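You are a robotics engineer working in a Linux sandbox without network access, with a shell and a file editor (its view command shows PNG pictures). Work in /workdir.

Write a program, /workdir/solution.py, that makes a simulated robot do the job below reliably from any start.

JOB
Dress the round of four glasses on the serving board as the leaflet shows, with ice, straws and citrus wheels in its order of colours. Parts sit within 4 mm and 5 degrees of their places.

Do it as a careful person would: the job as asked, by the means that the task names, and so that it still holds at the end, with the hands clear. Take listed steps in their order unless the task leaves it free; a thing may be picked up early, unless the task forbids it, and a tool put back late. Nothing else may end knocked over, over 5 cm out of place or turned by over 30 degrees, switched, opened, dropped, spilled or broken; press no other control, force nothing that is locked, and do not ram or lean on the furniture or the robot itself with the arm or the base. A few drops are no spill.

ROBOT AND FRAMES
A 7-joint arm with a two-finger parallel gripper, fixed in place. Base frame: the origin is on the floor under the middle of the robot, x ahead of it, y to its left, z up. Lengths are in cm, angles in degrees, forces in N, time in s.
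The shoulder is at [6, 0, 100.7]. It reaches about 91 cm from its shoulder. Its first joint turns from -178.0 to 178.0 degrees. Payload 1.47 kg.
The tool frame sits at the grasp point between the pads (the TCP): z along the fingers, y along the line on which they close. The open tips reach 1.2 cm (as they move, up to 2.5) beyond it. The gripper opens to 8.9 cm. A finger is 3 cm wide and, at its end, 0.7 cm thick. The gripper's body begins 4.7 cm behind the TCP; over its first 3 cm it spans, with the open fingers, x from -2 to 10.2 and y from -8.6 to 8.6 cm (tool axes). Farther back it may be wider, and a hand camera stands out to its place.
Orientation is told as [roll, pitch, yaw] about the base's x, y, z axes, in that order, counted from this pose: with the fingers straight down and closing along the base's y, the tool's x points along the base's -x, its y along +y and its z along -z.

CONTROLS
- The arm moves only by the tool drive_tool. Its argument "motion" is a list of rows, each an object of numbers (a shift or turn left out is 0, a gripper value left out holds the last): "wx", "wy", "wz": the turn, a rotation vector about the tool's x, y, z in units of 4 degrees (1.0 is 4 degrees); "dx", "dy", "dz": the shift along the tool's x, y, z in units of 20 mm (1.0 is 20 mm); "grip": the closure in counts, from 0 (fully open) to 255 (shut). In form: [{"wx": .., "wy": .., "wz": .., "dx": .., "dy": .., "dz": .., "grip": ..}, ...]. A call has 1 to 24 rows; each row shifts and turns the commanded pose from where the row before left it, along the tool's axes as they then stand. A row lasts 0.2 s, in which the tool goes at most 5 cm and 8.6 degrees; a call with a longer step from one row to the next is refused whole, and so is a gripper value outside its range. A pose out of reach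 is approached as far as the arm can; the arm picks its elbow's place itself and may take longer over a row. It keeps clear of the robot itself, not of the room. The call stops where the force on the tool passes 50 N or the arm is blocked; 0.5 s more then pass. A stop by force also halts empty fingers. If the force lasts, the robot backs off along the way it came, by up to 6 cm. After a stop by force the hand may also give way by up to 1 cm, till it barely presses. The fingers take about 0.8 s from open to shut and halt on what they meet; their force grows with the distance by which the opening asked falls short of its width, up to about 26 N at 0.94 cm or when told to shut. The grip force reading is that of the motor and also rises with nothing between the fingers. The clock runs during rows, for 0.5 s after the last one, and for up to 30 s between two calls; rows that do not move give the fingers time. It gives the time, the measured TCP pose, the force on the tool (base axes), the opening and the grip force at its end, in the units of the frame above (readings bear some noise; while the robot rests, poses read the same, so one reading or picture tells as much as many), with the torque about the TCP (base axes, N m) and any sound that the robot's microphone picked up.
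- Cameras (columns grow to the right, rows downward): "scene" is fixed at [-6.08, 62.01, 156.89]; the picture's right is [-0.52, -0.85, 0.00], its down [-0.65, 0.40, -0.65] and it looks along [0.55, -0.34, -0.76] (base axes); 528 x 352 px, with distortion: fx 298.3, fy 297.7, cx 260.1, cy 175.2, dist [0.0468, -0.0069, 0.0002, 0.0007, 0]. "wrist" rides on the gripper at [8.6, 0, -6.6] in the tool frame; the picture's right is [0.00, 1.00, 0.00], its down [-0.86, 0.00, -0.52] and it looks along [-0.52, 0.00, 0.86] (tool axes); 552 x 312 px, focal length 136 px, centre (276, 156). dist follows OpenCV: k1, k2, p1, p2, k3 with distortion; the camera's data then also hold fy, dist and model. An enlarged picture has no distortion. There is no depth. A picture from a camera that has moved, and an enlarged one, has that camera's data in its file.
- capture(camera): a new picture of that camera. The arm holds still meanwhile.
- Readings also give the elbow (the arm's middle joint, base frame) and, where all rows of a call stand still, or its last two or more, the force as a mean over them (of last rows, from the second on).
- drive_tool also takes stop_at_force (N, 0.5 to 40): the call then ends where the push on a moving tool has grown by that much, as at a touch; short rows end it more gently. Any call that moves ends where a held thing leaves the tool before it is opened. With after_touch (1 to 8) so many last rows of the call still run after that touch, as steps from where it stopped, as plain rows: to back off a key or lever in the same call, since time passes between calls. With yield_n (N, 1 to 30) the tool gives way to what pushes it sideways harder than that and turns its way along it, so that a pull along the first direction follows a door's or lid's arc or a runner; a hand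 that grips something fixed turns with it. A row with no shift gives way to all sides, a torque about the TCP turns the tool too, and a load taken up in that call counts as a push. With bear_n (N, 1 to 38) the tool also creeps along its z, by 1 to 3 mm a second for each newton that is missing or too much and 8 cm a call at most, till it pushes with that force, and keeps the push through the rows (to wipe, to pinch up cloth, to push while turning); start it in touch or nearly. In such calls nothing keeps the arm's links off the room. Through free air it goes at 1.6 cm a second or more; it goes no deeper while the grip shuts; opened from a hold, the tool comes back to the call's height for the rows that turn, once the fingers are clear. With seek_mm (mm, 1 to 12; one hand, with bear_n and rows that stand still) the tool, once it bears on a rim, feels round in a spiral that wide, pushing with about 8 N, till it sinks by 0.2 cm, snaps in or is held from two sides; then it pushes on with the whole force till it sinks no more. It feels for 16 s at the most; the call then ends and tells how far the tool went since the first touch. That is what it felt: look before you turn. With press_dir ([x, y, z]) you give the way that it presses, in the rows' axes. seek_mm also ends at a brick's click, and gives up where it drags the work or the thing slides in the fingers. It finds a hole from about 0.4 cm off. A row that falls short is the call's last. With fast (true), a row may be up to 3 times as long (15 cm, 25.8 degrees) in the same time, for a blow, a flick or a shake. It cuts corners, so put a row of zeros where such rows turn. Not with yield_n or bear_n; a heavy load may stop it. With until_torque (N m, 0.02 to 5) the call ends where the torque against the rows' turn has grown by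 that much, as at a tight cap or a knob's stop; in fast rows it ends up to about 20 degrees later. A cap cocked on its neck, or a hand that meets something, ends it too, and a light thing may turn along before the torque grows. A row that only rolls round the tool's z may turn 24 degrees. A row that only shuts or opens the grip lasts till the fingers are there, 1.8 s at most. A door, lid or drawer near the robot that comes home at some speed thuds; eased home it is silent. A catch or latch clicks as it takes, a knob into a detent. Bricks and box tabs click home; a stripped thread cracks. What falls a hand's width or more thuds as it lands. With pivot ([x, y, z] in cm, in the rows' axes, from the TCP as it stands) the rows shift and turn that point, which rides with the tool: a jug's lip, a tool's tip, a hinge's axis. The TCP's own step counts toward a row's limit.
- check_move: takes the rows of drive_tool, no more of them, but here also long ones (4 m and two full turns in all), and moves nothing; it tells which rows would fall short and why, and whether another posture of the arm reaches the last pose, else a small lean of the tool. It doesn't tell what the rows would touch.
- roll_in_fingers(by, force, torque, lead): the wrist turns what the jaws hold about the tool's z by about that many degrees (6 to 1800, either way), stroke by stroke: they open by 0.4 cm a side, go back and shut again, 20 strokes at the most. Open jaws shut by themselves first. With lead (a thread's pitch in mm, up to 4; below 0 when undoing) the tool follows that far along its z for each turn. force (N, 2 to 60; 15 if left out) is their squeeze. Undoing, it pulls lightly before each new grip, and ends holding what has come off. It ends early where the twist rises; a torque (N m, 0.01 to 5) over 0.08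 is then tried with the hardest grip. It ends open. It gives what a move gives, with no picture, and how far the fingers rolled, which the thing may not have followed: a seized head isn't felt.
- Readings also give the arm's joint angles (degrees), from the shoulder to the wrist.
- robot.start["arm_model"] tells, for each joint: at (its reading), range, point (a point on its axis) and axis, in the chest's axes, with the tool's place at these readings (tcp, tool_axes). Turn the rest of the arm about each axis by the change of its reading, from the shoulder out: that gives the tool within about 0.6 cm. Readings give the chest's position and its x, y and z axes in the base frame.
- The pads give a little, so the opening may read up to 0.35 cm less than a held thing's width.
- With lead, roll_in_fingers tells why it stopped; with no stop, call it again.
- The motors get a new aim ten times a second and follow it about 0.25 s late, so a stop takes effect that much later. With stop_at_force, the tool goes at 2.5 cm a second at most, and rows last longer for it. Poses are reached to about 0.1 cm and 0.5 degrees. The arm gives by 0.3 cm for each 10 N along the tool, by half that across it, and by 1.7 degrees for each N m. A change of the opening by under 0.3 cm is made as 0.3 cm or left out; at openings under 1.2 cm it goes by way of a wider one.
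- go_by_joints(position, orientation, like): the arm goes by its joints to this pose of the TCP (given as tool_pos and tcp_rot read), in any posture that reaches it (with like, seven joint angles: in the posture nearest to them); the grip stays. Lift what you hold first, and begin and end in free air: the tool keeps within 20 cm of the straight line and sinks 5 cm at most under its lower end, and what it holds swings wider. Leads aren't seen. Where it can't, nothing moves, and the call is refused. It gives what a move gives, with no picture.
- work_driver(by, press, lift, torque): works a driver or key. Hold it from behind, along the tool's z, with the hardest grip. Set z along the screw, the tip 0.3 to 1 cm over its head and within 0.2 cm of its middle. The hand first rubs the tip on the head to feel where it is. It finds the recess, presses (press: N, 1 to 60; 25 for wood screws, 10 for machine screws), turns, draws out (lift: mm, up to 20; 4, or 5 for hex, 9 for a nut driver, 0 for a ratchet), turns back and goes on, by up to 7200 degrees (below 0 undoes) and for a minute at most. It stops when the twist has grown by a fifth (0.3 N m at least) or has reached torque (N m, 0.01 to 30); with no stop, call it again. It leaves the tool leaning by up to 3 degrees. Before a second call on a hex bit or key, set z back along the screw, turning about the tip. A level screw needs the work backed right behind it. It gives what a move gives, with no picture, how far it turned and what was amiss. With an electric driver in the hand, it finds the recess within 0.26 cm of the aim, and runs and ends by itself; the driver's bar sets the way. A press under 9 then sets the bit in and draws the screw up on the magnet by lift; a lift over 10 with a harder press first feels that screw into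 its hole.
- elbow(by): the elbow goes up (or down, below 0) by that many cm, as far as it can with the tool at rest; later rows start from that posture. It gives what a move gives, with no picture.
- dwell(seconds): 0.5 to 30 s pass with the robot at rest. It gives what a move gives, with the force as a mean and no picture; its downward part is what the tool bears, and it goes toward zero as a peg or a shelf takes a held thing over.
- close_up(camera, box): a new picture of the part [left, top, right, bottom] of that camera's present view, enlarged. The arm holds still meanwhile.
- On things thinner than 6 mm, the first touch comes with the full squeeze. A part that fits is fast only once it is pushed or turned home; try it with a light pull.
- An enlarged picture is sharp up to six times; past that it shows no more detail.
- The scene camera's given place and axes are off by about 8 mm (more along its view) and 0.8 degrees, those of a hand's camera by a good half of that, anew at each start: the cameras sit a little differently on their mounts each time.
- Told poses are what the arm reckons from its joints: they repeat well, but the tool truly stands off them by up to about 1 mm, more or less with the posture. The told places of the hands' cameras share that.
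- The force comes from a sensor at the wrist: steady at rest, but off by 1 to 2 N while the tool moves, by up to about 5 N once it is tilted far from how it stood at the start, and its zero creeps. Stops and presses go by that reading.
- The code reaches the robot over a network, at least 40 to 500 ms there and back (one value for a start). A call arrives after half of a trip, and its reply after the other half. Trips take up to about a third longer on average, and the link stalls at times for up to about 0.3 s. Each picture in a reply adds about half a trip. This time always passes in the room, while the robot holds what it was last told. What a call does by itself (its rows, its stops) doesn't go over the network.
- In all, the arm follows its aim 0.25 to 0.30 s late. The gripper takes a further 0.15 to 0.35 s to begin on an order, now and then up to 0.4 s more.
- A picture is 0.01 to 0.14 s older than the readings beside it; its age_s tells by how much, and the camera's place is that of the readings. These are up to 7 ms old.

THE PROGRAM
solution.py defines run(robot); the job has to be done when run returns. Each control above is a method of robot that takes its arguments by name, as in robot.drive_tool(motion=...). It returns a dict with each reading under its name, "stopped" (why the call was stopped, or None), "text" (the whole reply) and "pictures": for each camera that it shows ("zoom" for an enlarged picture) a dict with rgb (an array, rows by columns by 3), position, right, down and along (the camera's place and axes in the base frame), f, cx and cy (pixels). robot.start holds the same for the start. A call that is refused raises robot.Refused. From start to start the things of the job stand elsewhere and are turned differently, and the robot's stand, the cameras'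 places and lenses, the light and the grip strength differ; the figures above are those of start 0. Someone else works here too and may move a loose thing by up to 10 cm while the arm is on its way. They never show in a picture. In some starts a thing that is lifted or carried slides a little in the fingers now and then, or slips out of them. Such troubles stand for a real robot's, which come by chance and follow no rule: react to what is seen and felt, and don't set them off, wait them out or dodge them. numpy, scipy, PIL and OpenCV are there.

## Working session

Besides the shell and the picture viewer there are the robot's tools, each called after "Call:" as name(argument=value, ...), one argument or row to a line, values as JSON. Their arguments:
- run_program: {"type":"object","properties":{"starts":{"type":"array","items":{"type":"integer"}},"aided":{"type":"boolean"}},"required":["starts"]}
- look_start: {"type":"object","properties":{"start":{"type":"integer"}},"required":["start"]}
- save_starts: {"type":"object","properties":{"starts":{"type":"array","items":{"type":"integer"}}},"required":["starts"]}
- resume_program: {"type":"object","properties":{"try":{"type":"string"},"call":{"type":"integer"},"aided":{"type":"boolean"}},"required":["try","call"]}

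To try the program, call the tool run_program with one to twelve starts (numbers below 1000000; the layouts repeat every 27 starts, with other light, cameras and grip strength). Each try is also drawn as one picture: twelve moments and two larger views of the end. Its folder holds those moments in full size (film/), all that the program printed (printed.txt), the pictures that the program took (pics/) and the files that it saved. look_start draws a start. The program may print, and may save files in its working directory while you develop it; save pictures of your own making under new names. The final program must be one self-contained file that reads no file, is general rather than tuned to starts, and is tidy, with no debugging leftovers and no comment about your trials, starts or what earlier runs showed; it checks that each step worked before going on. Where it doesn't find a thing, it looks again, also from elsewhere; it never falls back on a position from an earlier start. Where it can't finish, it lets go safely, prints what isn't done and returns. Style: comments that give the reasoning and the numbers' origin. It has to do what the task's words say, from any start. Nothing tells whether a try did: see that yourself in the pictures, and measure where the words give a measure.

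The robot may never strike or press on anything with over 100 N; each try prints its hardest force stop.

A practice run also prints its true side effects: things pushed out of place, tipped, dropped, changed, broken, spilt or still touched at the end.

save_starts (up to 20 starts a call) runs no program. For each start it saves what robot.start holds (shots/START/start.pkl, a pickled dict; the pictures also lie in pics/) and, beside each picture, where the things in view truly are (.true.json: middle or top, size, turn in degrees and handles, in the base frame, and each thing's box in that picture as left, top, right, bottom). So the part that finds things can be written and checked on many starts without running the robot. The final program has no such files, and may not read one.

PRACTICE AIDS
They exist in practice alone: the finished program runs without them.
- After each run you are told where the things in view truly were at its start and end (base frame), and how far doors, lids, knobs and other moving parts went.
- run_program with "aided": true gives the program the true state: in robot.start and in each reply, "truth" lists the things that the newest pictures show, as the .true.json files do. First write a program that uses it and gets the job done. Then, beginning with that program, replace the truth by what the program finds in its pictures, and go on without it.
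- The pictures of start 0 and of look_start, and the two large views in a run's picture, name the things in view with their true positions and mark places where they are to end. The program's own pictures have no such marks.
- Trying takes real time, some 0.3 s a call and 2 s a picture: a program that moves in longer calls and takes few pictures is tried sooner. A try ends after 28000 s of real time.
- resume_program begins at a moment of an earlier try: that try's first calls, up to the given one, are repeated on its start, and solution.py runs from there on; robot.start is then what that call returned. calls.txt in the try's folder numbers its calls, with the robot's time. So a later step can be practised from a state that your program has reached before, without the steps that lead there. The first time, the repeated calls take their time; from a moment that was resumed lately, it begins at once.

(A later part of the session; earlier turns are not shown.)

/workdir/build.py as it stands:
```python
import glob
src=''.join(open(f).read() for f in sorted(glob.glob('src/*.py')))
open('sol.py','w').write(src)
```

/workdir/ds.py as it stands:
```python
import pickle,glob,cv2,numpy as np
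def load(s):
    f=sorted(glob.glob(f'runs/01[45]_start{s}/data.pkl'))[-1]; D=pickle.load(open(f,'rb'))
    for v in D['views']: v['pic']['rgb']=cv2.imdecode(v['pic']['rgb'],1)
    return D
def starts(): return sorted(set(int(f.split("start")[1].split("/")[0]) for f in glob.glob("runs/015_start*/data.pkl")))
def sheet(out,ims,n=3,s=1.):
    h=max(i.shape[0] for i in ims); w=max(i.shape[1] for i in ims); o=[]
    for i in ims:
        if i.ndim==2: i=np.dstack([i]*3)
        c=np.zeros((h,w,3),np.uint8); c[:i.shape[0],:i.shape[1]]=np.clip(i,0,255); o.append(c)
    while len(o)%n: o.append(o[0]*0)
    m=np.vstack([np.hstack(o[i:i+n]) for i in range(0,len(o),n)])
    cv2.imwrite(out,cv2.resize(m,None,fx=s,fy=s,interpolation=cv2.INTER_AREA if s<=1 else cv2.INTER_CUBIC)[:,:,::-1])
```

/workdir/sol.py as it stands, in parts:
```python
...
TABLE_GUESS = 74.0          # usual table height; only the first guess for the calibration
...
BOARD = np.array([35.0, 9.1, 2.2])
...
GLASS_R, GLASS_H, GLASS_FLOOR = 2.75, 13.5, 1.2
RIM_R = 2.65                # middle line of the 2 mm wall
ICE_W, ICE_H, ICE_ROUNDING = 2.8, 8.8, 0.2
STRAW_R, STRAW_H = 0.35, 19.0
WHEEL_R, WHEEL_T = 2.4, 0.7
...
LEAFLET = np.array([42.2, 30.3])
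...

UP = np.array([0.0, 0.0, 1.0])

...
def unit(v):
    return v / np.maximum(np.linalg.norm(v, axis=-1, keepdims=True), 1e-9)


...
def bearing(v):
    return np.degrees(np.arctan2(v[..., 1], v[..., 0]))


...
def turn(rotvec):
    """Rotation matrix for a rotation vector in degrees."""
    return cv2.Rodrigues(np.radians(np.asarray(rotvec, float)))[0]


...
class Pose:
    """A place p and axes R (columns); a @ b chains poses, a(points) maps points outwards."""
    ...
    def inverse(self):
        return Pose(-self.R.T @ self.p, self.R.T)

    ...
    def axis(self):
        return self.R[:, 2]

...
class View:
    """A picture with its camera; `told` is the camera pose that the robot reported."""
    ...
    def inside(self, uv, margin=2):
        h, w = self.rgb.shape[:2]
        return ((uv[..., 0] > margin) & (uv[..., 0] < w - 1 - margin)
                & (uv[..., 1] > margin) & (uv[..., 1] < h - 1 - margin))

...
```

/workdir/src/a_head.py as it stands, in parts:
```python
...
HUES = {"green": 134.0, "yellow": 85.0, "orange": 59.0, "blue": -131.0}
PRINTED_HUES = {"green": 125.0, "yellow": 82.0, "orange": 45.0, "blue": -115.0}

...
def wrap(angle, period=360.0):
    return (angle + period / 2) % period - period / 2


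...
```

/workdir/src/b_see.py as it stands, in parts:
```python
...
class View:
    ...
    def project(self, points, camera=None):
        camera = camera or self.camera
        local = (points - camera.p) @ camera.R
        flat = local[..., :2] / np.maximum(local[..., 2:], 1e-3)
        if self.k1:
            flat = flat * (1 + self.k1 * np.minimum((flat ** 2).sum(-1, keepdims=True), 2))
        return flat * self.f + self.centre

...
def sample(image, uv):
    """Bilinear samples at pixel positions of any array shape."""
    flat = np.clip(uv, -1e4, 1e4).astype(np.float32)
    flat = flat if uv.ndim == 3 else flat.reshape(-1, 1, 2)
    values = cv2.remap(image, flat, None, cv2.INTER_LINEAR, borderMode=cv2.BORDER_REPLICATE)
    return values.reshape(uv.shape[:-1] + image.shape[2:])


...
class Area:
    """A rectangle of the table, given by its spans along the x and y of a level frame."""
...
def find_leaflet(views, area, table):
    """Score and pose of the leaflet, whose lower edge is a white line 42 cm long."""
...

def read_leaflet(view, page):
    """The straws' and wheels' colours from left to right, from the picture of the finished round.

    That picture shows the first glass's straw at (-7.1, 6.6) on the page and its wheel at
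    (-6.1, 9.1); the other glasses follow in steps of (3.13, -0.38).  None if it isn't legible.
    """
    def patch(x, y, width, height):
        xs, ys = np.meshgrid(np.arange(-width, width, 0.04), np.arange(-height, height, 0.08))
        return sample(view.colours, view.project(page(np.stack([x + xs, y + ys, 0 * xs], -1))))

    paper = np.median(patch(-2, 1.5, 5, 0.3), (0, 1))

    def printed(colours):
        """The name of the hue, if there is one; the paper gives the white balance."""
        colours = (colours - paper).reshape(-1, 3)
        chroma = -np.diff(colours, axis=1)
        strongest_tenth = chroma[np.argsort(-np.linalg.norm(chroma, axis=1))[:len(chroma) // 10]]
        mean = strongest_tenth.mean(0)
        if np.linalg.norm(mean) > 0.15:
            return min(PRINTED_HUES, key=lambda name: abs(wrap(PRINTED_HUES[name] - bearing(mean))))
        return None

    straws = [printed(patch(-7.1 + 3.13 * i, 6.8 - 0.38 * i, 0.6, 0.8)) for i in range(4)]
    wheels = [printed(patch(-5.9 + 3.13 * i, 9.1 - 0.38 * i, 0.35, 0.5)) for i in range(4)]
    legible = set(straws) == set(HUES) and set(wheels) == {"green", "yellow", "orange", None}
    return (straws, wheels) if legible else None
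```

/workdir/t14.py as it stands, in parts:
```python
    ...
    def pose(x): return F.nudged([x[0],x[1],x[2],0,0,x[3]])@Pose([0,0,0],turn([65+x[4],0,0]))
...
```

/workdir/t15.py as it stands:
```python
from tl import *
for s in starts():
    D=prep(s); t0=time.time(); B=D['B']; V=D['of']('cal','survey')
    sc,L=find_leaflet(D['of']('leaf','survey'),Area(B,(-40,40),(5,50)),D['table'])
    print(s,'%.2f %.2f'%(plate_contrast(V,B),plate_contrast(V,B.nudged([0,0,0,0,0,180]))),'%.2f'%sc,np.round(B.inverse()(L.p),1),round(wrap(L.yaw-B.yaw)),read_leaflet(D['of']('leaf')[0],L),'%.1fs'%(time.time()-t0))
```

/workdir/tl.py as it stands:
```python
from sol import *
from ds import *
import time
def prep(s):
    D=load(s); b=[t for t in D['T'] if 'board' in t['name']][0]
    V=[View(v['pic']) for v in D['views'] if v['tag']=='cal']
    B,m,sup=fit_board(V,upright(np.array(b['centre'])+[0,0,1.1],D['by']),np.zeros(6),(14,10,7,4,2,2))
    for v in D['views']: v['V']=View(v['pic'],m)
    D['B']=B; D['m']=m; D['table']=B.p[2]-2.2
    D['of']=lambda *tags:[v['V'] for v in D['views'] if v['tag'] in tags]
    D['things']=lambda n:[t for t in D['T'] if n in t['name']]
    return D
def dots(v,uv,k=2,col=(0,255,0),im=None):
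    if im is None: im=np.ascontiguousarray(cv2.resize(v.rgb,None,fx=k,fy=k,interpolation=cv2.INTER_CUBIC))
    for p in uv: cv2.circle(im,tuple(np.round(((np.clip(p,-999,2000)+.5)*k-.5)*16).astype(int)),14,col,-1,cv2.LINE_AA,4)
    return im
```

View /workdir/v/a.png

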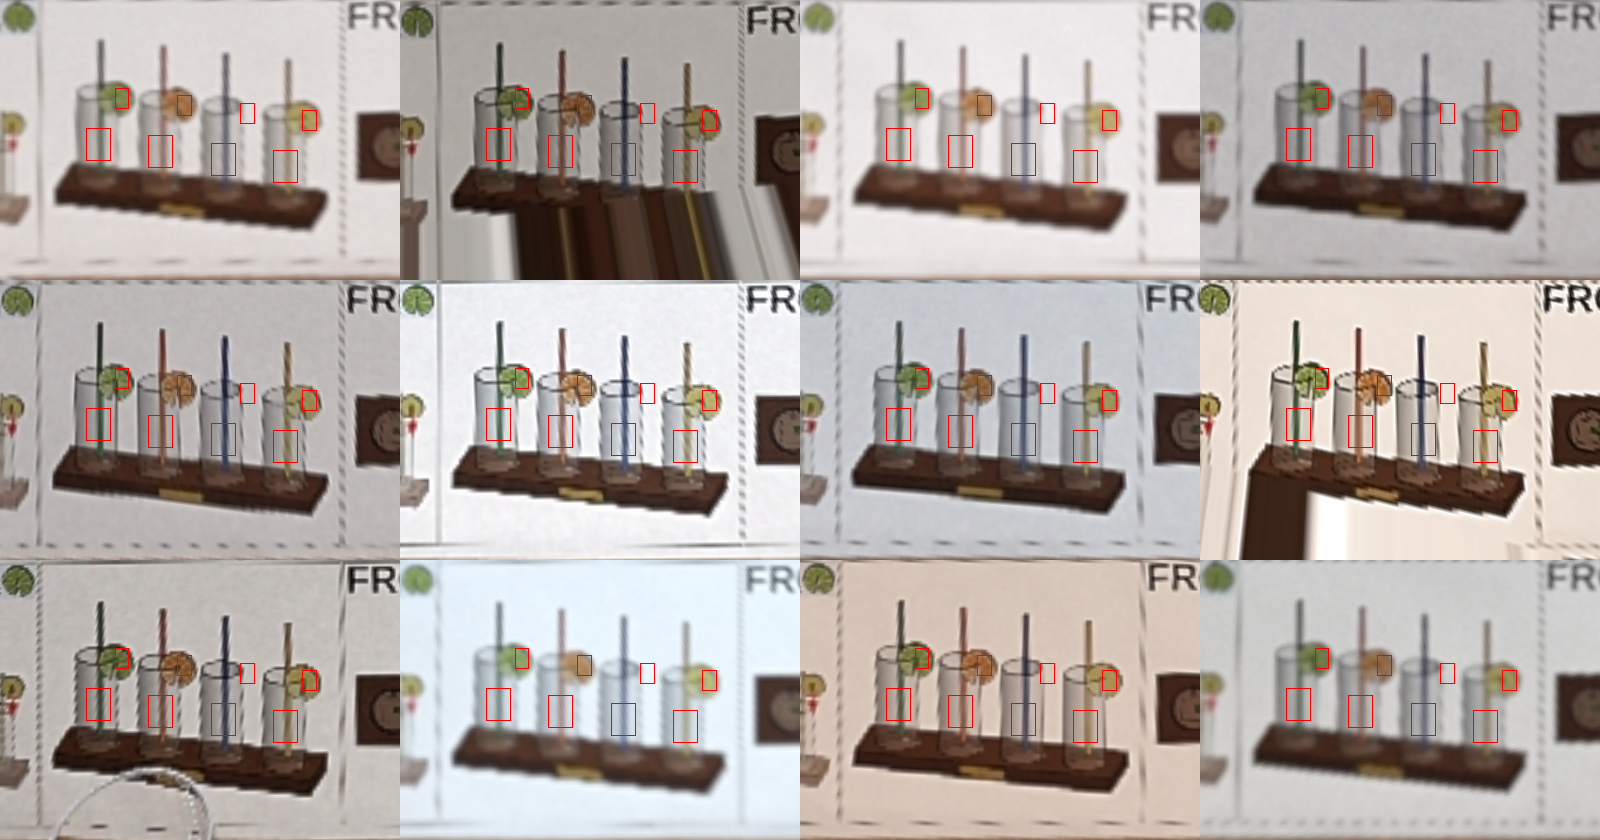

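View /workdir/v/b.png

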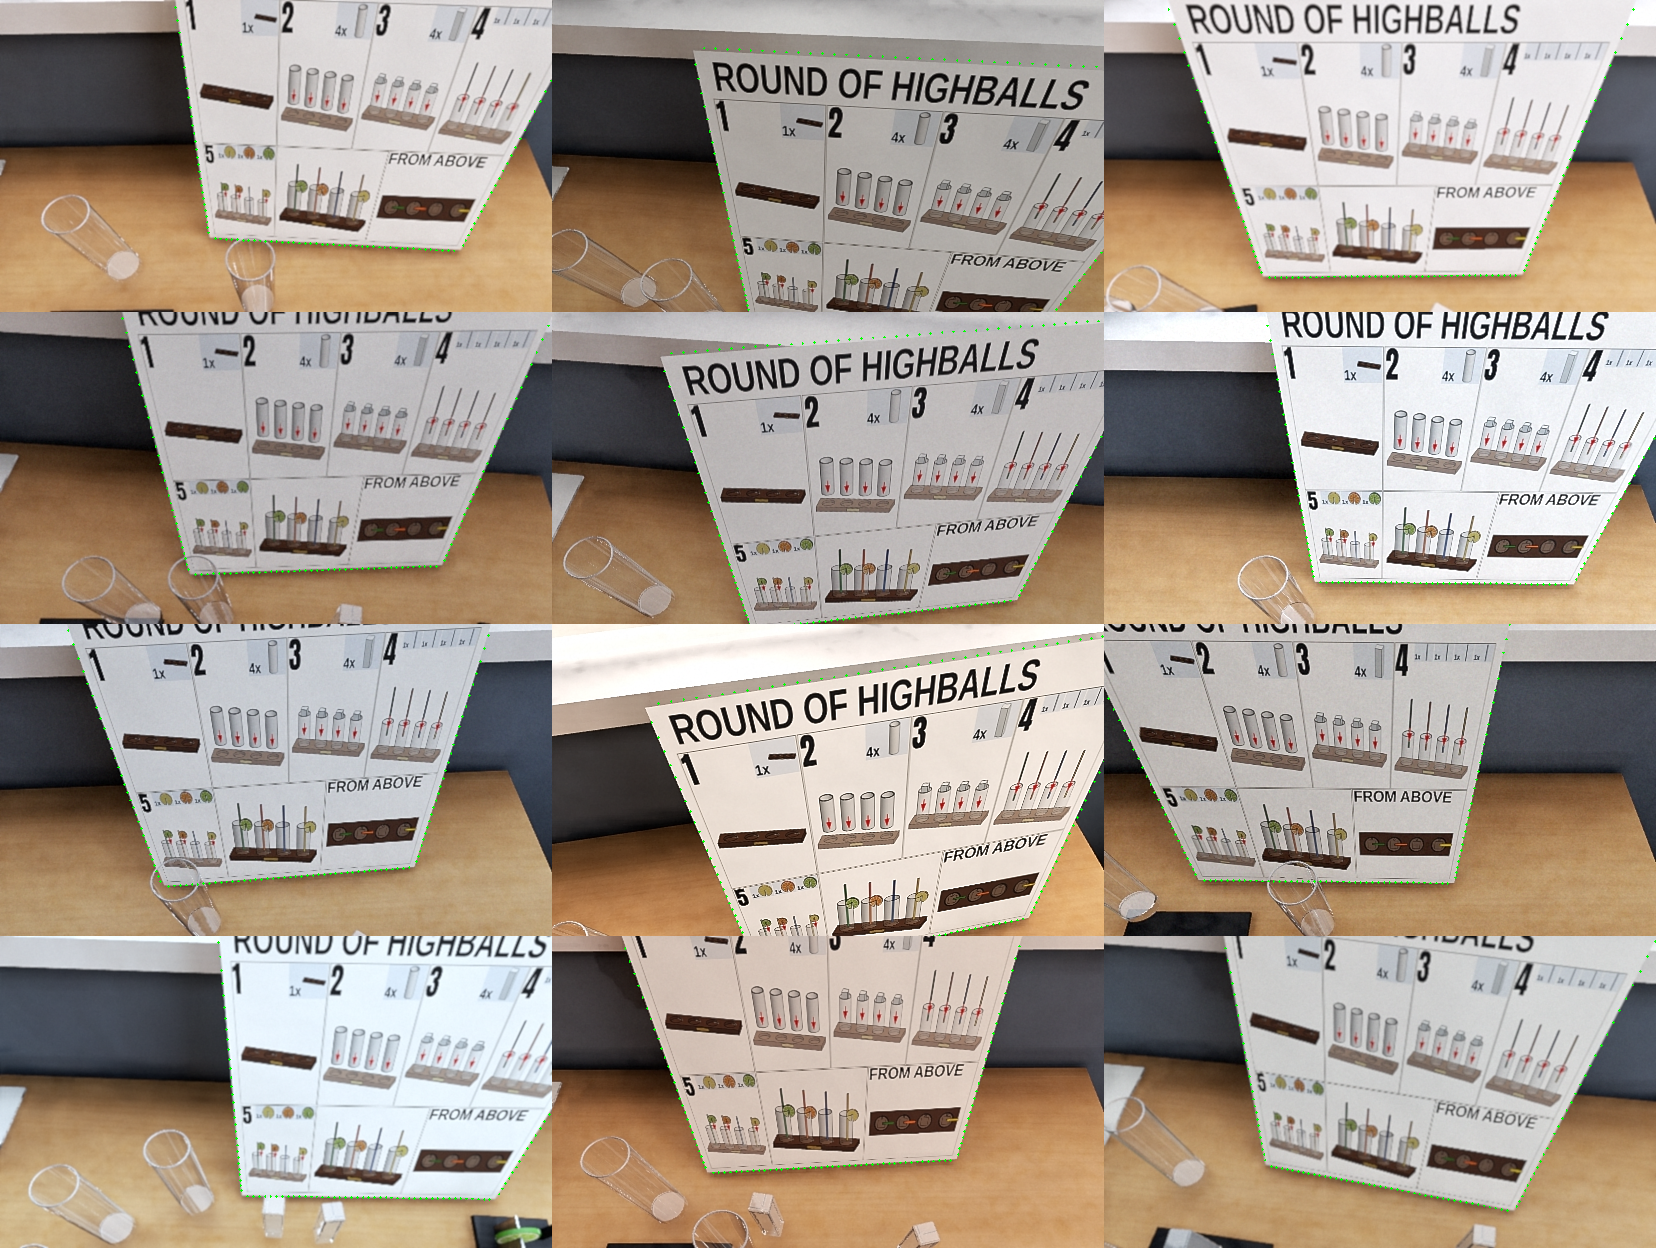

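```bash
cd /workdir; python - <<'E'
import re
s=open('src/b_see.py').read()
s=s.replace("patch(-7.1 + 3.13 * i, 6.8 - 0.38 * i, 0.6, 0.8)","patch(-7.0 + 3.13 * i, 11.1 - 0.36 * i, 0.7, 0.6)")
s=s.replace("patch(-5.9 + 3.13 * i, 9.1 - 0.38 * i, 0.35, 0.5)","patch(-6.0 + 3.13 * i, 9.1 - 0.36 * i, 0.3, 0.5)")
s=s.replace("""shows the first glass's straw at (-7.1, 6.6) on the page and its wheel at
    (-6.1, 9.1); the other glasses follow in steps of (3.13, -0.38).""","""shows the first glass's straw at (-7.0, 11.1) on the page and its wheel at
    (-6.0, 9.1); the other glasses follow in steps of (3.13, -0.36).""")
s=s.replace("paper = np.median(patch(-2, 1.5, 5, 0.3), (0, 1))","paper = np.median(patch(-2, 13, 5, 0.3), (0, 1))")
open('src/b_see.py','w').write(s)
E
python build.py; cat > t16.py <<'E'
from tl import *
for s in starts():
    D=prep(s); B=D['B']
    sc,page=find_leaflet(D['of']('leaf','survey'),Area(B,(-40,40),(5,50)),D['table'])
    view=D['of']('leaf')[0]
    def patch(x, y, width, height):
        xs, ys = np.meshgrid(np.arange(-width, width, 0.04), np.arange(-height, height, 0.08))
        return sample(view.colours, view.project(page(np.stack([x + xs, y + ys, 0 * xs], -1))))
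    paper = np.median(patch(-2, 13, 5, 0.3), (0, 1))
    def pr(colours):
        colours = (colours - paper).reshape(-1, 3)
        chroma = -np.diff(colours, axis=1)
        t = chroma[np.argsort(-np.linalg.norm(chroma, axis=1))[:len(chroma) // 10]]
        m=t.mean(0); return '%.2f/%4.0f'%(np.linalg.norm(m),bearing(m))
    print(s,[pr(patch(-7.0 + 3.13 * i, 11.1 - 0.36 * i, 0.7, 0.6)) for i in range(4)],[pr(patch(-6.0 + 3.13 * i, 9.1 - 0.36 * i, 0.3, 0.5)) for i in range(4)],read_leaflet(view,page) is not None)
E
python t16.py
```

```text
0 ['0.04/ 122', '0.11/   8', '0.03/ -62', '0.08/  41'] ['0.49/ 100', '0.53/  51', '0.02/  42', '0.48/  81'] False
1 ['0.09/ 119', '0.25/  14', '0.12/ -94', '0.19/  56'] ['0.50/ 100', '0.57/  50', '0.02/  46', '0.48/  81'] False
2 ['0.02/ 108', '0.09/   0', '0.02/ -65', '0.09/  52'] ['0.48/  99', '0.50/  53', '0.02/  38', '0.40/  80'] False
6 ['0.03/ 137', '0.08/  -5', '0.04/ -80', '0.07/  38'] ['0.46/ 101', '0.50/  49', '0.01/  19', '0.42/  80'] False
8 ['0.10/ 130', '0.30/  11', '0.19/ -98', '0.21/  60'] ['0.46/ 101', '0.49/  52', '0.01/  61', '0.45/  82'] False
9 ['0.07/ 151', '0.21/  11', '0.16/-104', '0.14/  64'] ['0.55/ 104', '0.55/  55', '0.00/ -41', '0.44/  84'] False
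11 ['0.05/ 142', '0.17/   7', '0.12/-106', '0.13/  59'] ['0.52/ 102', '0.56/  52', '0.01/  30', '0.44/  82'] False
12 ['0.26/ 126', '0.31/  11', '0.14/ -93', '0.25/  62'] ['0.55/  99', '0.67/  55', '0.02/-158', '0.50/  81'] False
13 ['0.08/ 110', '0.22/  10', '0.10/ -87', '0.17/  52'] ['0.52/ 100', '0.62/  53', '0.03/  19', '0.51/  79'] False
16 ['0.03/ 154', '0.09/   2', '0.04/-103', '0.05/  49'] ['0.42/ 102', '0.47/  52', '0.01/  59', '0.42/  83'] False
17 ['0.06/  99', '0.19/  13', '0.06/ -57', '0.16/  55'] ['0.51/ 101', '0.56/  51', '0.02/  24', '0.44/  81'] False
19 ['0.03/ 134', '0.08/   5', '0.03/ -89', '0.06/  42'] ['0.49/ 102', '0.44/  49', '0.01/   9', '0.44/  81'] False
```

```bash
cd /workdir; python - <<'E'
s=open('src/b_see.py').read()
i=s.index("def read_leaflet")
s=s[:i]+'''def read_leaflet(view, page):
    """The straws' and wheels' colours from left to right, from the picture of the finished round.

    That picture shows the first glass's straw at (-7.0, 11.1) on the page and its wheel at
    (-6.0, 9.1); the other glasses follow in steps of (3.13, -0.36).  Each colour is there once, so
    the order that suits all four best is taken.  Returns the worst misfit in hue, and both orders.
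    """
    def patch(x, y, width, height):
        xs, ys = np.meshgrid(np.arange(-width, width, 0.04), np.arange(-height, height, 0.08))
        return sample(view.colours, view.project(page(np.stack([x + xs, y + ys, 0 * xs], -1))))

    paper = np.median(patch(-2, 13, 5, 0.3), (0, 1))

    def ink(colours):
        """Mean chroma of the most colourful tenth; the paper gives the white balance."""
        chroma = -np.diff((colours - paper).reshape(-1, 3), axis=1)
        return chroma[np.argsort(-np.linalg.norm(chroma, axis=1))[:len(chroma) // 10]].mean(0)

    def misfit(chroma, hue):
        # A printed wheel has a chroma of about 0.5, and bare paper one under 0.03.
        return 200 * np.linalg.norm(chroma) if hue is None else abs(wrap(bearing(chroma) - hue))

    worst, orders = 0, []
    for hues, x, y, size in (STRAW_INKS, -7.0, 11.1, (0.7, 0.6)), (WHEEL_INKS, -6.0, 9.1, (0.3, 0.5)):
        inks = [ink(patch(x + 3.13 * i, y - 0.36 * i, *size)) for i in range(4)]
        misfits = {order: [misfit(chroma, hues[name]) for chroma, name in zip(inks, order)]
                   for order in itertools.permutations(hues)}
        orders.append(min(misfits, key=lambda order: np.square(misfits[order]).sum()))
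        worst = max(worst, *misfits[orders[-1]])
    return worst, orders[0], orders[1]
'''
open('src/b_see.py','w').write(s)
s=open('src/a_head.py').read()
s=s.replace('''PRINTED_HUES = {"green": 125.0, "yellow": 82.0, "orange": 45.0, "blue": -115.0}''','''STRAW_INKS = {"green": 128.0, "yellow": 58.0, "orange": 12.0, "blue": -95.0}
WHEEL_INKS = {"green": 101.0, "yellow": 81.0, "orange": 52.0, None: None}''')
open('src/a_head.py','w').write(s)
E
python build.py; python t15.py; python - <<'E'
from ds import *
D=load(0); S=D['start']; print(S.keys())
m=S['arm_model']
print(m if not isinstance(m,dict) else {k:v for k,v in m.items()})
print(S['text'][:600])
E
grep -h -i -m3 "short" runs/*/printed.txt | cut -c1-400 | head -8
```

```text
0 0.16 0.00 0.78 [ 4.9 25.1 -1.8] -4 (np.float32(32.884003), ('green', 'orange', 'blue', 'yellow'), ('green', 'orange', None, 'yellow')) 0.2s
1 0.00 0.07 0.85 [ 4.1 10.  -1.8] -5 (np.float32(9.33577), ('green', 'orange', 'blue', 'yellow'), ('green', 'orange', None, 'yellow')) 0.2s
2 0.18 0.00 0.87 [-2.3 19.4 -1.8] 1 (np.float32(29.754456), ('green', 'orange', 'blue', 'yellow'), ('green', 'orange', None, 'yellow')) 0.2s
6 0.09 0.00 0.80 [ 2.3 22.2 -1.8] 2 (np.float32(20.220734), ('green', 'orange', 'blue', 'yellow'), ('green', 'orange', None, 'yellow')) 0.2s
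8 0.11 0.00 0.92 [ 4.  14.5 -1.8] 7 (np.float32(3.4156494), ('green', 'orange', 'blue', 'yellow'), ('green', 'orange', None, 'yellow')) 0.2s
9 0.00 0.15 0.75 [ 5.5 21.  -1.8] -1 (np.float32(22.988632), ('green', 'orange', 'blue', 'yellow'), ('green', 'orange', None, 'yellow')) 0.2s
11 0.17 0.01 0.71 [-2.6 23.8 -1.8] 5 (np.float32(14.24678), ('green', 'orange', 'blue', 'yellow'), ('green', 'orange', None, 'yellow')) 0.2s
12 0.14 0.00 0.91 [ 4.5 12.  -1.8] 11 (np.float32(4.2802124), ('green', 'orange', 'blue', 'yellow'), ('green', 'orange', None, 'yellow')) 0.2s
13 0.15 0.03 0.83 [-13.6  22.3  -1.8] -1 (np.float32(17.558136), ('green', 'orange', 'blue', 'yellow'), ('green', 'orange', None, 'yellow')) 0.2s
16 0.19 0.00 0.80 [10.  21.2 -1.8] -1 (np.float32(26.115677), ('green', 'orange', 'blue', 'yellow'), ('green', 'orange', None, 'yellow')) 0.2s
17 0.25 0.00 0.82 [-4.  26.8 -1.8] 3 (np.float32(38.11487), ('green', 'orange', 'blue', 'yellow'), ('green', 'orange', None, 'yellow')) 0.2s
19 0.18 0.00 0.87 [-4.6 24.  -1.8] -11 (np.float32(16.28238), ('green', 'orange', 'blue', 'yellow'), ('green', 'orange', None, 'yellow')) 0.2s
dict_keys(['stopped', 'text', 'clock', 'tool_pos', 'tcp_rot', 'contact_force', 'ft_torque', 'grip_width', 'grasp_force', 'joint angles', 'elbow', 'chest position', 'chest axes', 'pictures', 'arm_model'])
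{'at': [-35.4, -17.84, 15.28, 122.29, 4.74, 74.97, 158.01], 'range': [[-175.0, 175.0], [-116.0, 118.0], [-175.0, 175.0], [-3.0, 181.0], [-175.0, 175.0], [-95.0, 178.0], [-175.0, 175.0]], 'point': [[6.0, 0.0, 0.0], [6.0, 0.0, 0.0], [-1.32, 5.2, 27.89], [3.42, 3.53, 29.44], [36.17, -9.05, 28.04], [36.17, -9.05, 28.04], [43.22, -11.91, 18.35]], 'axis': [[0.0, 0.0, 1.0], [0.5793, 0.8151, 0.0], [-0.2497, 0.1775, 0.9519], [0.3544, 0.9316, -0.0807], [0.8952, -0.363, -0.2587], [0.3755, 0.9268, -0.0009], [0.0003, -0.001, -1.0]], 'slides': [False, False, False, False, False, False, False], 'tcp': [43.22, -11.93, 3.37], 'tool_axes': [[-1.0, 0.0011, -0.0003], [0.0011, 1.0, -0.001], [0.0003, -0.001, -1.0]]}
clock: 0.0
tool_pos: [43.22, -11.92, 104.07]
tcp_rot: [-0.1, 0.0, -0.1]
contact_force: [0.0, 0.0, 0.0]
ft_torque: [0.0, 0.0, 0.0]
grip_width: 8.88
grasp_force: 0.2
joint angles: [-35.4, -17.8, 15.3, 122.3, 4.7, 75.0, 158.0]
elbow: [3.4, 3.5, 130.1]
chest position: [0.0, 0.01, 100.69]
chest axes: [[1.0, 0.0, 0.0], [0.0, 1.0, 0.0], [0.0, 0.0, 1.0]]
{'stopped': None, 'text': 'would fall short: row 2 (row 2: the arm is stretched; short by 29.4 cm and 0.0 degrees; no clear posture reaches the last pose from here)', 'would fall short': 'row 2 (row 2: the arm is stretched; short by 29.4 cm and 0.0 degrees; no clear posture reaches the last pose from here)', 'truth': [{'name': 'serving board', 'centre': [43.2, 40.8, 75.1], 'size': [35.0, 9.1, 2.2]
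```

```bash
cd /workdir; python - <<'E'
from ds import *
D=load(0)
for t in D['T']: print({k:v for k,v in t.items() if k not in ('box',)})
E
ls runs; ls runs/011_start18 | head; head -c 900 runs/011_start18/calls.txt
```

```text
{'name': 'serving board', 'centre': [47.2, 31.5, 75.1], 'size': [35.0, 9.1, 2.2], 'yaw': -46.0, 'tilt': 0, 'foot_top_z': [74.0, 76.2]}
{'name': 'collins glass', 'centre': [12.3, 45.2, 81.1], 'size': [5.5, 5.5, 13.5], 'yaw': -6.0, 'tilt': 10, 'foot_top_z': [73.8, 88.4]}
{'name': 'long ice block', 'centre': [15.9, 52.8, 79.0], 'size': [2.8, 2.8, 8.8], 'yaw': 130.0, 'tilt': 0, 'foot_top_z': [74.6, 83.4]}
{'name': 'cocktail straw', 'centre': [72.7, 6.3, 84.3], 'size': [0.7, 0.7, 19.0], 'yaw': 130.0, 'tilt': 0, 'foot_top_z': [74.8, 93.8]}
{'name': 'lime wheel', 'centre': [71.2, 14.3, 78.4], 'size': [4.8, 0.7, 4.7], 'yaw': -50.0, 'tilt': 0, 'foot_top_z': [76.1, 80.8]}
{'name': 'collins glass', 'centre': [41.9, 67.3, 80.7], 'size': [5.5, 5.5, 13.5], 'yaw': -169.0, 'tilt': 0, 'foot_top_z': [74.0, 87.5]}
{'name': 'long ice block', 'centre': [52.8, 8.1, 78.4], 'size': [2.8, 2.8, 8.8], 'yaw': -148.0, 'tilt': 0, 'foot_top_z': [74.0, 82.8]}
{'name': 'cocktail straw', 'centre': [63.5, -1.4, 84.3], 'size': [0.7, 0.7, 19.0], 'yaw': 130.0, 'tilt': 0, 'foot_top_z': [74.8, 93.8]}
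{'name': 'orange wheel', 'centre': [60.5, 5.2, 78.4], 'size': [4.8, 0.7, 4.7], 'yaw': -50.0, 'tilt': 0, 'foot_top_z': [76.1, 80.8]}
{'name': 'collins glass', 'centre': [52.7, 47.3, 80.7], 'size': [5.5, 5.5, 13.5], 'yaw': 20.0, 'tilt': 0, 'foot_top_z': [74.0, 87.5]}
{'name': 'long ice block', 'centre': [27.3, 27.0, 78.4], 'size': [2.8, 2.8, 8.8], 'yaw': -151.0, 'tilt': 0, 'foot_top_z': [74.0, 82.8]}
{'name': 'cocktail straw', 'centre': [77.3, 10.2, 84.3], 'size': [0.7, 0.7, 19.0], 'yaw': 130.0, 'tilt': 0, 'foot_top_z': [74.8, 93.8]}
{'name': 'collins glass', 'centre': [29.2, 53.9, 81.3], 'size': [5.5, 5.5, 13.5], 'yaw': 107.0, 'tilt': 0, 'foot_top_z': [74.6, 88.1]}
{'name': 'long ice block', 'centre': [60.8, 29.9, 78.4], 'size': [2.8, 2.8, 8.8], 'yaw': 140.0, 'tilt': 0, 'foot_top_z': [74.0, 82.8]}
{'name': 'cocktail straw', 'centre': [68.1, 2.4, 84.3], 'size': [0.7, 0.7, 19.0], 'yaw': 130.0, 'tilt': 0, 'foot_top_z': [74.8, 93.8]}
{'name': 'lemon wheel', 'centre': [65.9, 9.7, 78.4], 'size': [4.8, 0.7, 4.7], 'yaw': -50.0, 'tilt': 0, 'foot_top_z': [76.1, 80.8]}
002_start1
003_start0
004_start4
005_start4
006_start4
007_start4
008_start14
009_start18
010_start18
011_start18
012_start18
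013_start18
014_start1
014_start3
015_start0
015_start1
015_start11
015_start12
015_start13
015_start16
015_start17
015_start19
015_start2
015_start6
015_start8
015_start9
calls.txt
film
film.png
pics
printed.txt
solution.py
1 1.1 s drive_tool
2 4.9 s go_by_joints
3 7.3 s drive_tool
4 10.5 s drive_tool
5 13.0 s drive_tool
6 14.7 s drive_tool
7 15.6 s drive_tool
8 17.8 s drive_tool
9 19.5 s drive_tool
10 19.8 s capture
11 20.8 s drive_tool
12 22.5 s drive_tool
13 23.9 s drive_tool
14 25.6 s drive_tool
15 27.0 s drive_tool
16 27.2 s capture
17 30.1 s drive_tool
18 32.6 s drive_tool
19 34.9 s drive_tool
20 37.4 s drive_tool
21 38.4 s drive_tool
22 41.6 s drive_tool
23 43.9 s drive_tool
24 44.2 s capture
25 45.3 s drive_tool
26 48.0 s drive_tool
27 49.4 s drive_tool
28 51.9 s drive_tool
29 54.0 s drive_tool
30 54.2 s capture
31 56.2 s drive_tool
32 58.0 s drive_tool
33 60.2 s drive_tool
34 62.0 s drive_tool
35 63.0 s drive_tool
36 65.0 s drive_tool
37 66.5 s drive_tool
38 66.8 s capture
39 67.9 s drive_tool
40 70.6 s drive_tool
41 72.2 s drive_tool
42 73.9 s drive_tool
43 75.3 s drive_tool
44 75.5 s capture
45 7
```

```bash
cd /workdir; python - <<'E'
import pickle,numpy as np
for s in range(0,20,3):
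    S=pickle.load(open(f'shots/{s}/start.pkl','rb')); print(s,S['chest position'],S['arm_model']['point'][1],S['tool_pos'],S['joint angles'], S['pictures']['wrist']['f'],S['grip_width'])
p=S['pictures']['wrist']; print({k:v for k,v in p.items() if k!='rgb'})
E
cat > src/f_room.py <<'E'


# ---------------------------------------------------------------------------------------------
# What stands on the table, and the room that the hand needs
# ---------------------------------------------------------------------------------------------
class Thing:
    """A thing on the table; `served` marks one that has been put in its place on the board."""

    # Middle and half sizes in the thing's own frame.  The leaflet's prop is counted in with it.
    BODIES = {
        "glass": (-UP * GLASS_H / 2, [GLASS_R, GLASS_R, GLASS_H / 2]),
        "ice": (-UP * ICE_H / 2, [ICE_W / 2, ICE_W / 2, ICE_H / 2]),
        "straw": (-UP * STRAW_H / 2, [STRAW_R, STRAW_R, STRAW_H / 2]),
        "wheel": (0 * UP, [WHEEL_R, WHEEL_T / 2, WHEEL_R]),
        "board": (-UP * BOARD[2] / 2, BOARD / 2),
        "leaflet": ([0, LEAFLET[1] / 2, -4], [LEAFLET[0] / 2, LEAFLET[1] / 2, 4]),
        "bump": (0 * UP, [0.5, 0.5, 0.5]),
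    }

    def __init__(self, kind, pose, colour=None):
        self.kind, self.pose, self.colour = kind, pose, colour
        self.centre, self.half = (np.array(v, float) for v in self.BODIES[kind])
        self.served = False

    def __str__(self):
        return f"{self.colour} {self.kind}" if self.colour else self.kind

    @property
    def middle(self):
        return self.pose(self.centre)

    @property
    def lying(self):
        return abs(self.pose.R[2, 1] if self.kind == "wheel" else self.pose.axis[2]) ** 2 > 0.5 \
            if self.kind == "wheel" else abs(self.pose.axis[2]) < 0.7

    def distance(self, points):
        """Distance of points from the thing's surface, negative inside.  A glass is hollow."""
        x, y, z = np.moveaxis(np.abs((points - self.middle) @ self.pose.R), -1, 0)
        if self.kind == "glass":
            gaps = [np.abs(np.hypot(x, y) - RIM_R) - (GLASS_R - RIM_R), z - self.half[2]]
        elif self.kind == "straw":
            gaps = [np.hypot(x, y) - STRAW_R, z - self.half[2]]
        elif self.kind == "wheel":
            gaps = [np.hypot(x, z) - WHEEL_R, y - self.half[1]]
        else:
            gaps = [x - self.half[0], y - self.half[1], z - self.half[2]]
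        return np.linalg.norm(np.maximum(gaps, 0), axis=0) + np.minimum(np.max(gaps, 0), 0)

    def balls(self):
        """Balls (x, y, z, radius) in its own frame that enclose the thing as it is carried."""
        radius = self.half[0] * (1.4 if self.kind == "ice" else 1.0)
        reach = self.half[2] - radius / 2 if self.kind != "wheel" else 0.0
        return np.array([[*(self.centre + UP * t), radius * 1.1]
                         for t in np.linspace(-reach, reach, int(reach) + 1)])


def fingertip(width):
    """How far the fingers reach beyond the TCP: 1.2 cm when open, 2.5 cm when shut."""
    return 1.2 + 1.3 * max(0.0, 1 - (width / OPEN) ** 2) ** 0.8


def finger_balls(width, side):
    """Balls (x, y, z, radius) in the tool's frame that fill one finger: pad, bar and links."""
    y, tip = width / 2, fingertip(width)
    balls = [(x, y + 0.35, tip - back, 0.35) for x in (-1.15, -0.4, 0.4, 1.15) for back in (0.35, 1.1, 1.9)]
    balls += [(x, y + 0.65, tip - back, 0.65) for x in (-0.5, 0.5) for back in (1.5, 2.7, 3.9)]
    balls += [(0, y + 1.5, tip - 4.9, 1.1), (0, y + 3.1, tip - 6.3, 1.15)]
    return np.array(balls) * [1, side, 1, 1]


def hand_balls(width):
    """The whole hand, as measured in pictures of it: fingers, body, wrist, plug box and camera."""
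    body = [(0, y, -6.8, 2.1) for y in (-2.6, 0, 2.6)] + [(0, 0, -10, 3.6)]
    body += [(0, 0, z, 4.3) for z in (-14, -18, -22, -26)] + [(-4.4, 0, z, 2.3) for z in (-9.6, -11)]
    body += [(8.6, 0, -6.8, 2.1), (6.2, 0, -9, 1.8), (4, 0, -11, 1.8)]
    return np.vstack([finger_balls(width, -1), finger_balls(width, 1), body])


class Room:
    """The table's height and all things that have been found on it."""

    def __init__(self):
        self.table = TABLE_GUESS
        self.things = []

    def add(self, kind, pose, colour=None):
        self.things.append(Thing(kind, pose, colour))
        return self.things[-1]

    def loose(self, kind, colour=None):
        return [thing for thing in self.things
                if (thing.kind, thing.colour, thing.served) == (kind, colour, False)]

    def gap(self, centres, radii, without=(), floor=0.0):
        """For each set of balls, the least distance from any thing, or from `floor` over the table."""
        gaps = centres[..., 2] - self.table - floor
        for thing in self.things:
            if thing not in without:
                gaps = np.minimum(gaps, thing.distance(centres))
        return (gaps - radii).min(-1)
E
cat > src/g_arm.py <<'E'


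# ---------------------------------------------------------------------------------------------
# The arm
# ---------------------------------------------------------------------------------------------
UPPER_ARM, FOREARM = 29.8, 35.1     # shoulder to elbow to wrist, from the arm's model
FOREARM_KINK = 12.75                # the forearm's roll axis dips this far under the line to the wrist
WRIST_OFFSET, HAND_LENGTH = 7.6, 24.7
DOWNWARD = np.diag([-1.0, 1.0, -1.0])       # the tool's axes at roll = pitch = yaw = 0
PICTURE = np.array([552, 312])
FINGERS_ROW = 182                   # the open fingers show below this row of the wrist picture


class Slipped(Trouble):
    """The held part has left the fingers."""


def tool_axes(side, lean):
    """Fingers down, the camera towards the bearing `side`; then the fingers lean out that way."""
    return turn(UP * side) @ turn([0, -lean, 0]) @ np.diag([1.0, -1.0, -1.0])


def stacked(poses):
    return np.array([pose.p for pose in poses]), np.array([pose.R for pose in poses])


def dot(a, b):
    return (a * b).sum(-1, keepdims=True)


def over(value, easy, limit):
    """0 up to the easy value, 1 at the limit."""
    return np.maximum((value - easy) / (limit - easy), 0) ** 2


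class Arm:
    """Moves the hand through the room, and takes pictures with it."""

    def __init__(self, robot, room):
        self.robot, self.room = robot, room
        start = robot.start
        self.shoulder = np.add(start["chest position"], start["arm_model"]["point"][1])
        self.note(start)
        whole = View(start["pictures"]["wrist"])
        self.lens, self.focal = self.pose.inverse() @ whole.told, whole.f
        self.mount = np.zeros(6)        # the camera's error, once calibrated
        self.held, self.grasp = None, None      # the part in the fingers; its pose in the tool's frame

    def note(self, reply):
        axes = Rotation.from_euler("xyz", reply["tcp_rot"], degrees=True).as_matrix()
        self.pose = Pose(reply["tool_pos"], axes @ DOWNWARD)
        self.width = reply["grip_width"]
        self.force, self.torque = np.array(reply["contact_force"]), np.array(reply["ft_torque"])
        return reply

    def outward(self, point):
        return float(bearing(point - self.shoulder))

    # ----- judging poses -----
    def posture(self, poses):
        """How awkward each pose is (1 is about the arm's limit), and where wrist and elbow are.

        The elbow is taken to stand upright over the line from shoulder to wrist, as the arm keeps it.
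        """
        p, R = stacked(poses)
        z = R[:, :, 2]
        flange = p - HAND_LENGTH * z - self.shoulder
        forearm = unit(flange * [1, 1, 0])
        for _ in range(8):
            offset = unit(forearm - dot(forearm, z) * z)
            wrist = flange - WRIST_OFFSET * offset
            out, span = unit(wrist * [1, 1, 0]), np.linalg.norm(wrist, axis=1, keepdims=True)
            rise = np.arcsin(wrist[:, 2:] / span)
            at_wrist = np.arccos(np.clip((span ** 2 + FOREARM ** 2 - UPPER_ARM ** 2)
                                         / (2 * span * FOREARM), -1, 1))
            dip = rise - at_wrist - np.radians(FOREARM_KINK)
            forearm = unit(forearm + 2 * (np.cos(dip) * out + np.sin(dip) * UP))
        elbow = wrist - FOREARM * (np.cos(rise - at_wrist) * out + np.sin(rise - at_wrist) * UP)
        bend, roll, twist = (np.degrees(np.arccos(np.clip(cosine, -1, 1))) for cosine in (
            dot(forearm, z), dot(np.cross(offset, z), np.cross(UP, out)), dot(offset, R[:, :, 0])))
        self.debug = bend, roll, twist, span, dot(elbow, out)
        strain = (over(span, 59, 63.5) + over(-span, -34, -26) + over(-dot(wrist, out), -20, -12)
                  + over(-bend, -35, -18) + over(bend, 135, 160) + over(roll, 50, 78)
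                  + over(twist, 120, 160) + over(-dot(elbow, out), 10, 20))
        return strain[:, 0], wrist + self.shoulder, elbow + self.shoulder
E
sed -i 's/^UP = np.array/OPEN = 8.88                 # the gripper at 0 counts; it is shut at 255\nUP = np.array/' src/a_head.py
python build.py; cat > t17.py <<'E'
from sol import *
from ds import *
class R: pass
rows=[]
for s in starts():
    D=load(s); r=R(); r.start=D['start']; a=Arm(r,Room())
    P=[Pose(*v['pose']) for v in D['views']]; st,w,e=a.posture(P); b,ro,tw,sp,el=a.debug
    for i,v in enumerate(D['views']):
        q=v['q']; rows.append([s,i,np.linalg.norm(v['want']-v['pose'][0]),st[i],b[i,0],q[5],ro[i,0],abs(q[4]),tw[i,0],abs(q[6]),sp[i,0],el[i,0],q[2]])
rows=np.array(rows); np.set_printoptions(precision=1,suppress=True,linewidth=150)
print(a.lens.p,a.lens.R)
ok=rows[:,2]<.5
print('err',[np.percentile(np.abs(rows[ok,k]-rows[ok,k+1]),[50,90,99]) for k in (4,6,8)],'j3',np.percentile(abs(rows[ok,12]),[50,90,99]))
print(rows[~ok]); print(rows[ok][np.argsort(-rows[ok,3])[:22]])
E
python t17.py
```

```text
0 [0.0, 0.01, 100.69] [6.0, 0.0, 0.0] [43.22, -11.92, 104.07] [-35.4, -17.8, 15.3, 122.3, 4.7, 75.0, 158.0] 135.7 8.88
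3 [0.0, -0.01, 100.71] [6.0, 0.0, 0.0] [41.77, 7.71, 111.07] [85.0, -40.1, -48.1, 112.4, -28.8, 96.0, -138.7] 135.7 8.88
6 [0.01, -0.01, 100.69] [6.0, 0.0, 0.0] [33.91, -36.8, 104.52] [-52.5, -3.4, -0.3, 107.9, 0.0, 75.5, 127.2] 135.7 8.87
9 [-0.01, -0.0, 100.7] [6.0, 0.0, 0.0] [19.78, 44.35, 105.56] [69.7, -2.9, 2.9, 105.6, 0.3, 77.4, -107.4] 135.7 8.88
12 [-0.01, -0.01, 100.7] [6.0, 0.0, 0.0] [41.47, -19.89, 105.79] [-42.3, -14.4, 11.4, 116.6, 2.9, 77.5, 148.1] 135.7 8.87
15 [0.0, -0.02, 100.7] [6.0, 0.0, 0.0] [12.18, 38.56, 106.85] [80.1, -17.2, 0.7, 117.8, 0.2, 79.4, -99.3] 135.7 8.88
18 [0.01, 0.0, 100.7] [6.0, 0.0, 0.0] [42.09, -19.09, 105.93] [-43.5, -14.1, 13.7, 116.1, 3.4, 77.7, 149.2] 135.7 8.88
{'position': array([ 33.38, -19.1 , 112.6 ]), 'right': array([9.0e-04, 1.0e+00, 1.7e-03]), 'down': array([ 0.8569, -0.0016,  0.5155]), 'along': array([ 0.5155,  0.001 , -0.8569]), 'f': 135.7, 'cx': 276.0, 'cy': 156.0, 'age_s': 0.1}
[ 8.7 -0.  -6.7] [[-0.  -0.9 -0.5]
 [ 1.  -0.  -0. ]
 [-0.  -0.5  0.9]]
err [array([ 2. , 28.1, 66.1]), array([11.3, 53.1, 81.5]), array([ 6.9, 29. , 50.4])] j3 [ 25.2  61.8 114.2]
[[  1.    6.   23.1   2.2  18.3  40.    1.2  64.9   3.1  47.8  25.2 -11.5  49.1]
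 [  2.    6.   20.1  13.   55.1  90.7  14.1  61.4  20.9  35.2  14.6 -29.2  35.9]
 [  2.   13.    0.5   0.1  29.2  59.9   6.9  73.9  12.6  50.   46.2  10.7  90.2]
 [  2.   20.    4.8  17.7  80.6  94.2 133.    6.7  34.8   5.9  18.9 -27.1   8.8]
 [  6.    6.   20.5  14.1  58.1  94.4  85.1  53.8  31.6  47.6  15.  -29.   22.7]
 [  6.   14.    5.6   1.3  38.3 125.4   1.7  88.2   4.   55.8  25.6 -14.6  41.9]
 [  6.   15.    7.8   1.4  38.7 125.4   2.1  87.6   4.2  56.1  25.4 -15.   41.7]
 [  6.   31.    1.7  11.   70.4 114.5  10.8  54.7  28.   79.   17.8 -28.7  25.6]
 [  6.   32.   13.3  11.   70.8 114.7  10.7  54.4  27.7  78.9  17.9 -28.7  25.5]
 [  8.    6.   15.5   8.9  34.8  77.6  22.6  73.8  31.4  32.7  16.1 -25.   50.3]
 [  8.   15.    3.5  11.4  69.4 116.5   3.7  55.5   9.4  55.2  17.4 -28.9  26.2]
 [  8.   25.    1.3  18.   78.3  94.1 134.3   8.1  58.5   7.2  19.5 -27.4   4. ]
 [  8.   26.   14.9  18.   78.7  94.3 134.5   8.   58.7   7.3  19.6 -27.4   4.1]
 [ 12.   17.    7.6  18.2  77.8  95.3 136.    8.9  54.1  18.   19.6 -27.2   1. ]
 [ 12.   27.    6.9  17.7  77.8  92.5 131.7   4.3  54.3   2.2  19.2 -27.6  -3.1]
 [ 16.   28.    5.    0.4  24.4  57.    2.3  77.9   3.4  41.8  46.6  11.9 -90.2]
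 [ 16.   29.   13.3   0.4  24.4  57.    2.3  77.9   3.4  41.8  46.6  11.9 -90.2]]
[[  8.   27.    0.1  15.7  94.6  92.  112.7  12.    5.6  11.5  17.8 -28.4  16.3]
 [ 12.   16.    0.2  14.1  92.1 100.8  97.9  31.8   8.4  16.4  17.7 -28.8 -22. ]
 [ 12.   26.    0.1  13.3  89.1  86.9  85.6  17.4  11.7   4.8  17.3 -29.  -18.9]
 [  9.   27.    0.1  12.6  87.9  84.8  76.5  15.4  13.7  39.5  17.5 -29.1   0.3]
 [  2.    5.    0.1  12.2  64.7  93.7  20.2  54.4  36.9  69.5  16.4 -29.2  20.3]
 [  2.   18.    0.1  12.   78.   78.   16.1  16.1  36.3  39.7  17.6 -29.3   0.9]
 [  2.   19.    0.1  11.8  78.1  93.   15.9  38.1  36.   16.8  17.8 -29.2  28.8]
 [  9.   26.    0.2  11.5  74.2  90.4  11.9  39.1  29.5  20.3  17.8 -29.1 -28.5]
 [  6.    5.    0.1  11.2  76.2  94.5  31.2  48.5  63.8  82.7  17.8 -28.8  13. ]
 [ 16.   15.    0.1  10.6  65.9  68.3   0.7  17.    1.   14.2  17.8 -28.4 -11.6]
 [  8.   23.    0.1   9.9  67.7  71.1  12.5  23.1  31.7  41.1  18.3 -28.    7.5]
 [  8.   24.    0.1   9.7  67.7  83.5  12.6  40.8  31.8  17.2  18.5 -27.8  32.7]
 [ 12.    5.    0.2   9.3  55.1  55.4  23.2  23.7  42.5   7.4  17.9 -27.   28.3]
 [ 16.    5.    0.2   9.2  48.5  65.7  16.7  50.1  28.6  20.7  17.4 -26.6  38.3]
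 [  0.   27.    0.1   8.4  61.1  66.6   9.4  27.6  23.5  39.1  19.1 -26.6 -13.2]
 [ 12.   22.    0.1   7.9  58.6  58.3  10.3   6.3  24.2  20.8  19.1 -26.    2.9]
 [  2.   22.    0.2   7.1  55.9  55.7   9.3   7.8  22.5  21.4  19.6 -25.1   1.1]
 [  9.    5.    0.1   7.1  40.   59.1  13.   53.9  21.3  26.7  18.5 -24.2  39.9]
 [ 12.   15.    0.1   7.   53.7  60.7   0.4  30.8   0.6  24.1  19.5 -24.9 -22.2]
 [  0.    5.    0.1   7.   40.8  59.8  14.1  53.6  23.8  52.8  18.8 -24.2  27.4]
 [ 19.   25.    0.1   6.7  53.1  56.9   0.5  23.1   1.   17.6  19.7 -24.6 -17. ]
 [  1.   22.    0.1   6.4  54.5  54.9   8.8  11.2  21.3   5.6  20.2 -24.3  14.5]]
```

```bash
cd /workdir; python - <<'E'
import json,glob,numpy as np
from ds import *
for n in ('ice','straw','wheel','glass'):
    ts=[]
    for s in range(20):
        T=json.load(open(glob.glob(f'shots/{s}/pics/*scene*.true.json')[0]))
        T=T if isinstance(T,list) else T.get('things',T)
        ts+=[(t['tilt']) for t in T if n in t['name'] and 'tray' not in t['name']]
    print(n,dict(zip(*np.unique(ts,return_counts=True))))
ims=[v['pic']['rgb'] for s in (8,12) for v in load(s)['views'] if v['tag']=='rack']
sheet('v/a.png',ims,2,1.4)
E
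cat t1.py | head -20
```

```text
ice {np.int64(0): np.int64(74), np.int64(90): np.int64(6)}
straw {np.int64(0): np.int64(80)}
wheel {np.int64(0): np.int64(60)}
glass {np.int64(0): np.int64(65), np.int64(7): np.int64(2), np.int64(8): np.int64(2), np.int64(9): np.int64(3), np.int64(10): np.int64(3), np.int64(11): np.int64(5)}
from sol import *
import pickle,json,time
for s in range(20):
    d=pickle.load(open(f'shots/{s}/start.pkl','rb')); T=json.load(open(f'shots/{s}/pics/000_scene.true.json'))['things']
    b=[t for t in T if 'board' in t['name']][0]; t=time.time()
    sc,B=spot_board([View(d["pictures"]["scene"])],Area(upright(0*UP),(-60,100),(-90,90)),76.2)
    print(s,'%.2f'%sc,np.round(B.p-b['centre'],1)[:2],round(wrap(B.yaw-b['yaw'],180)),'%.1fs'%(time.time()-t),end=' | ')
```

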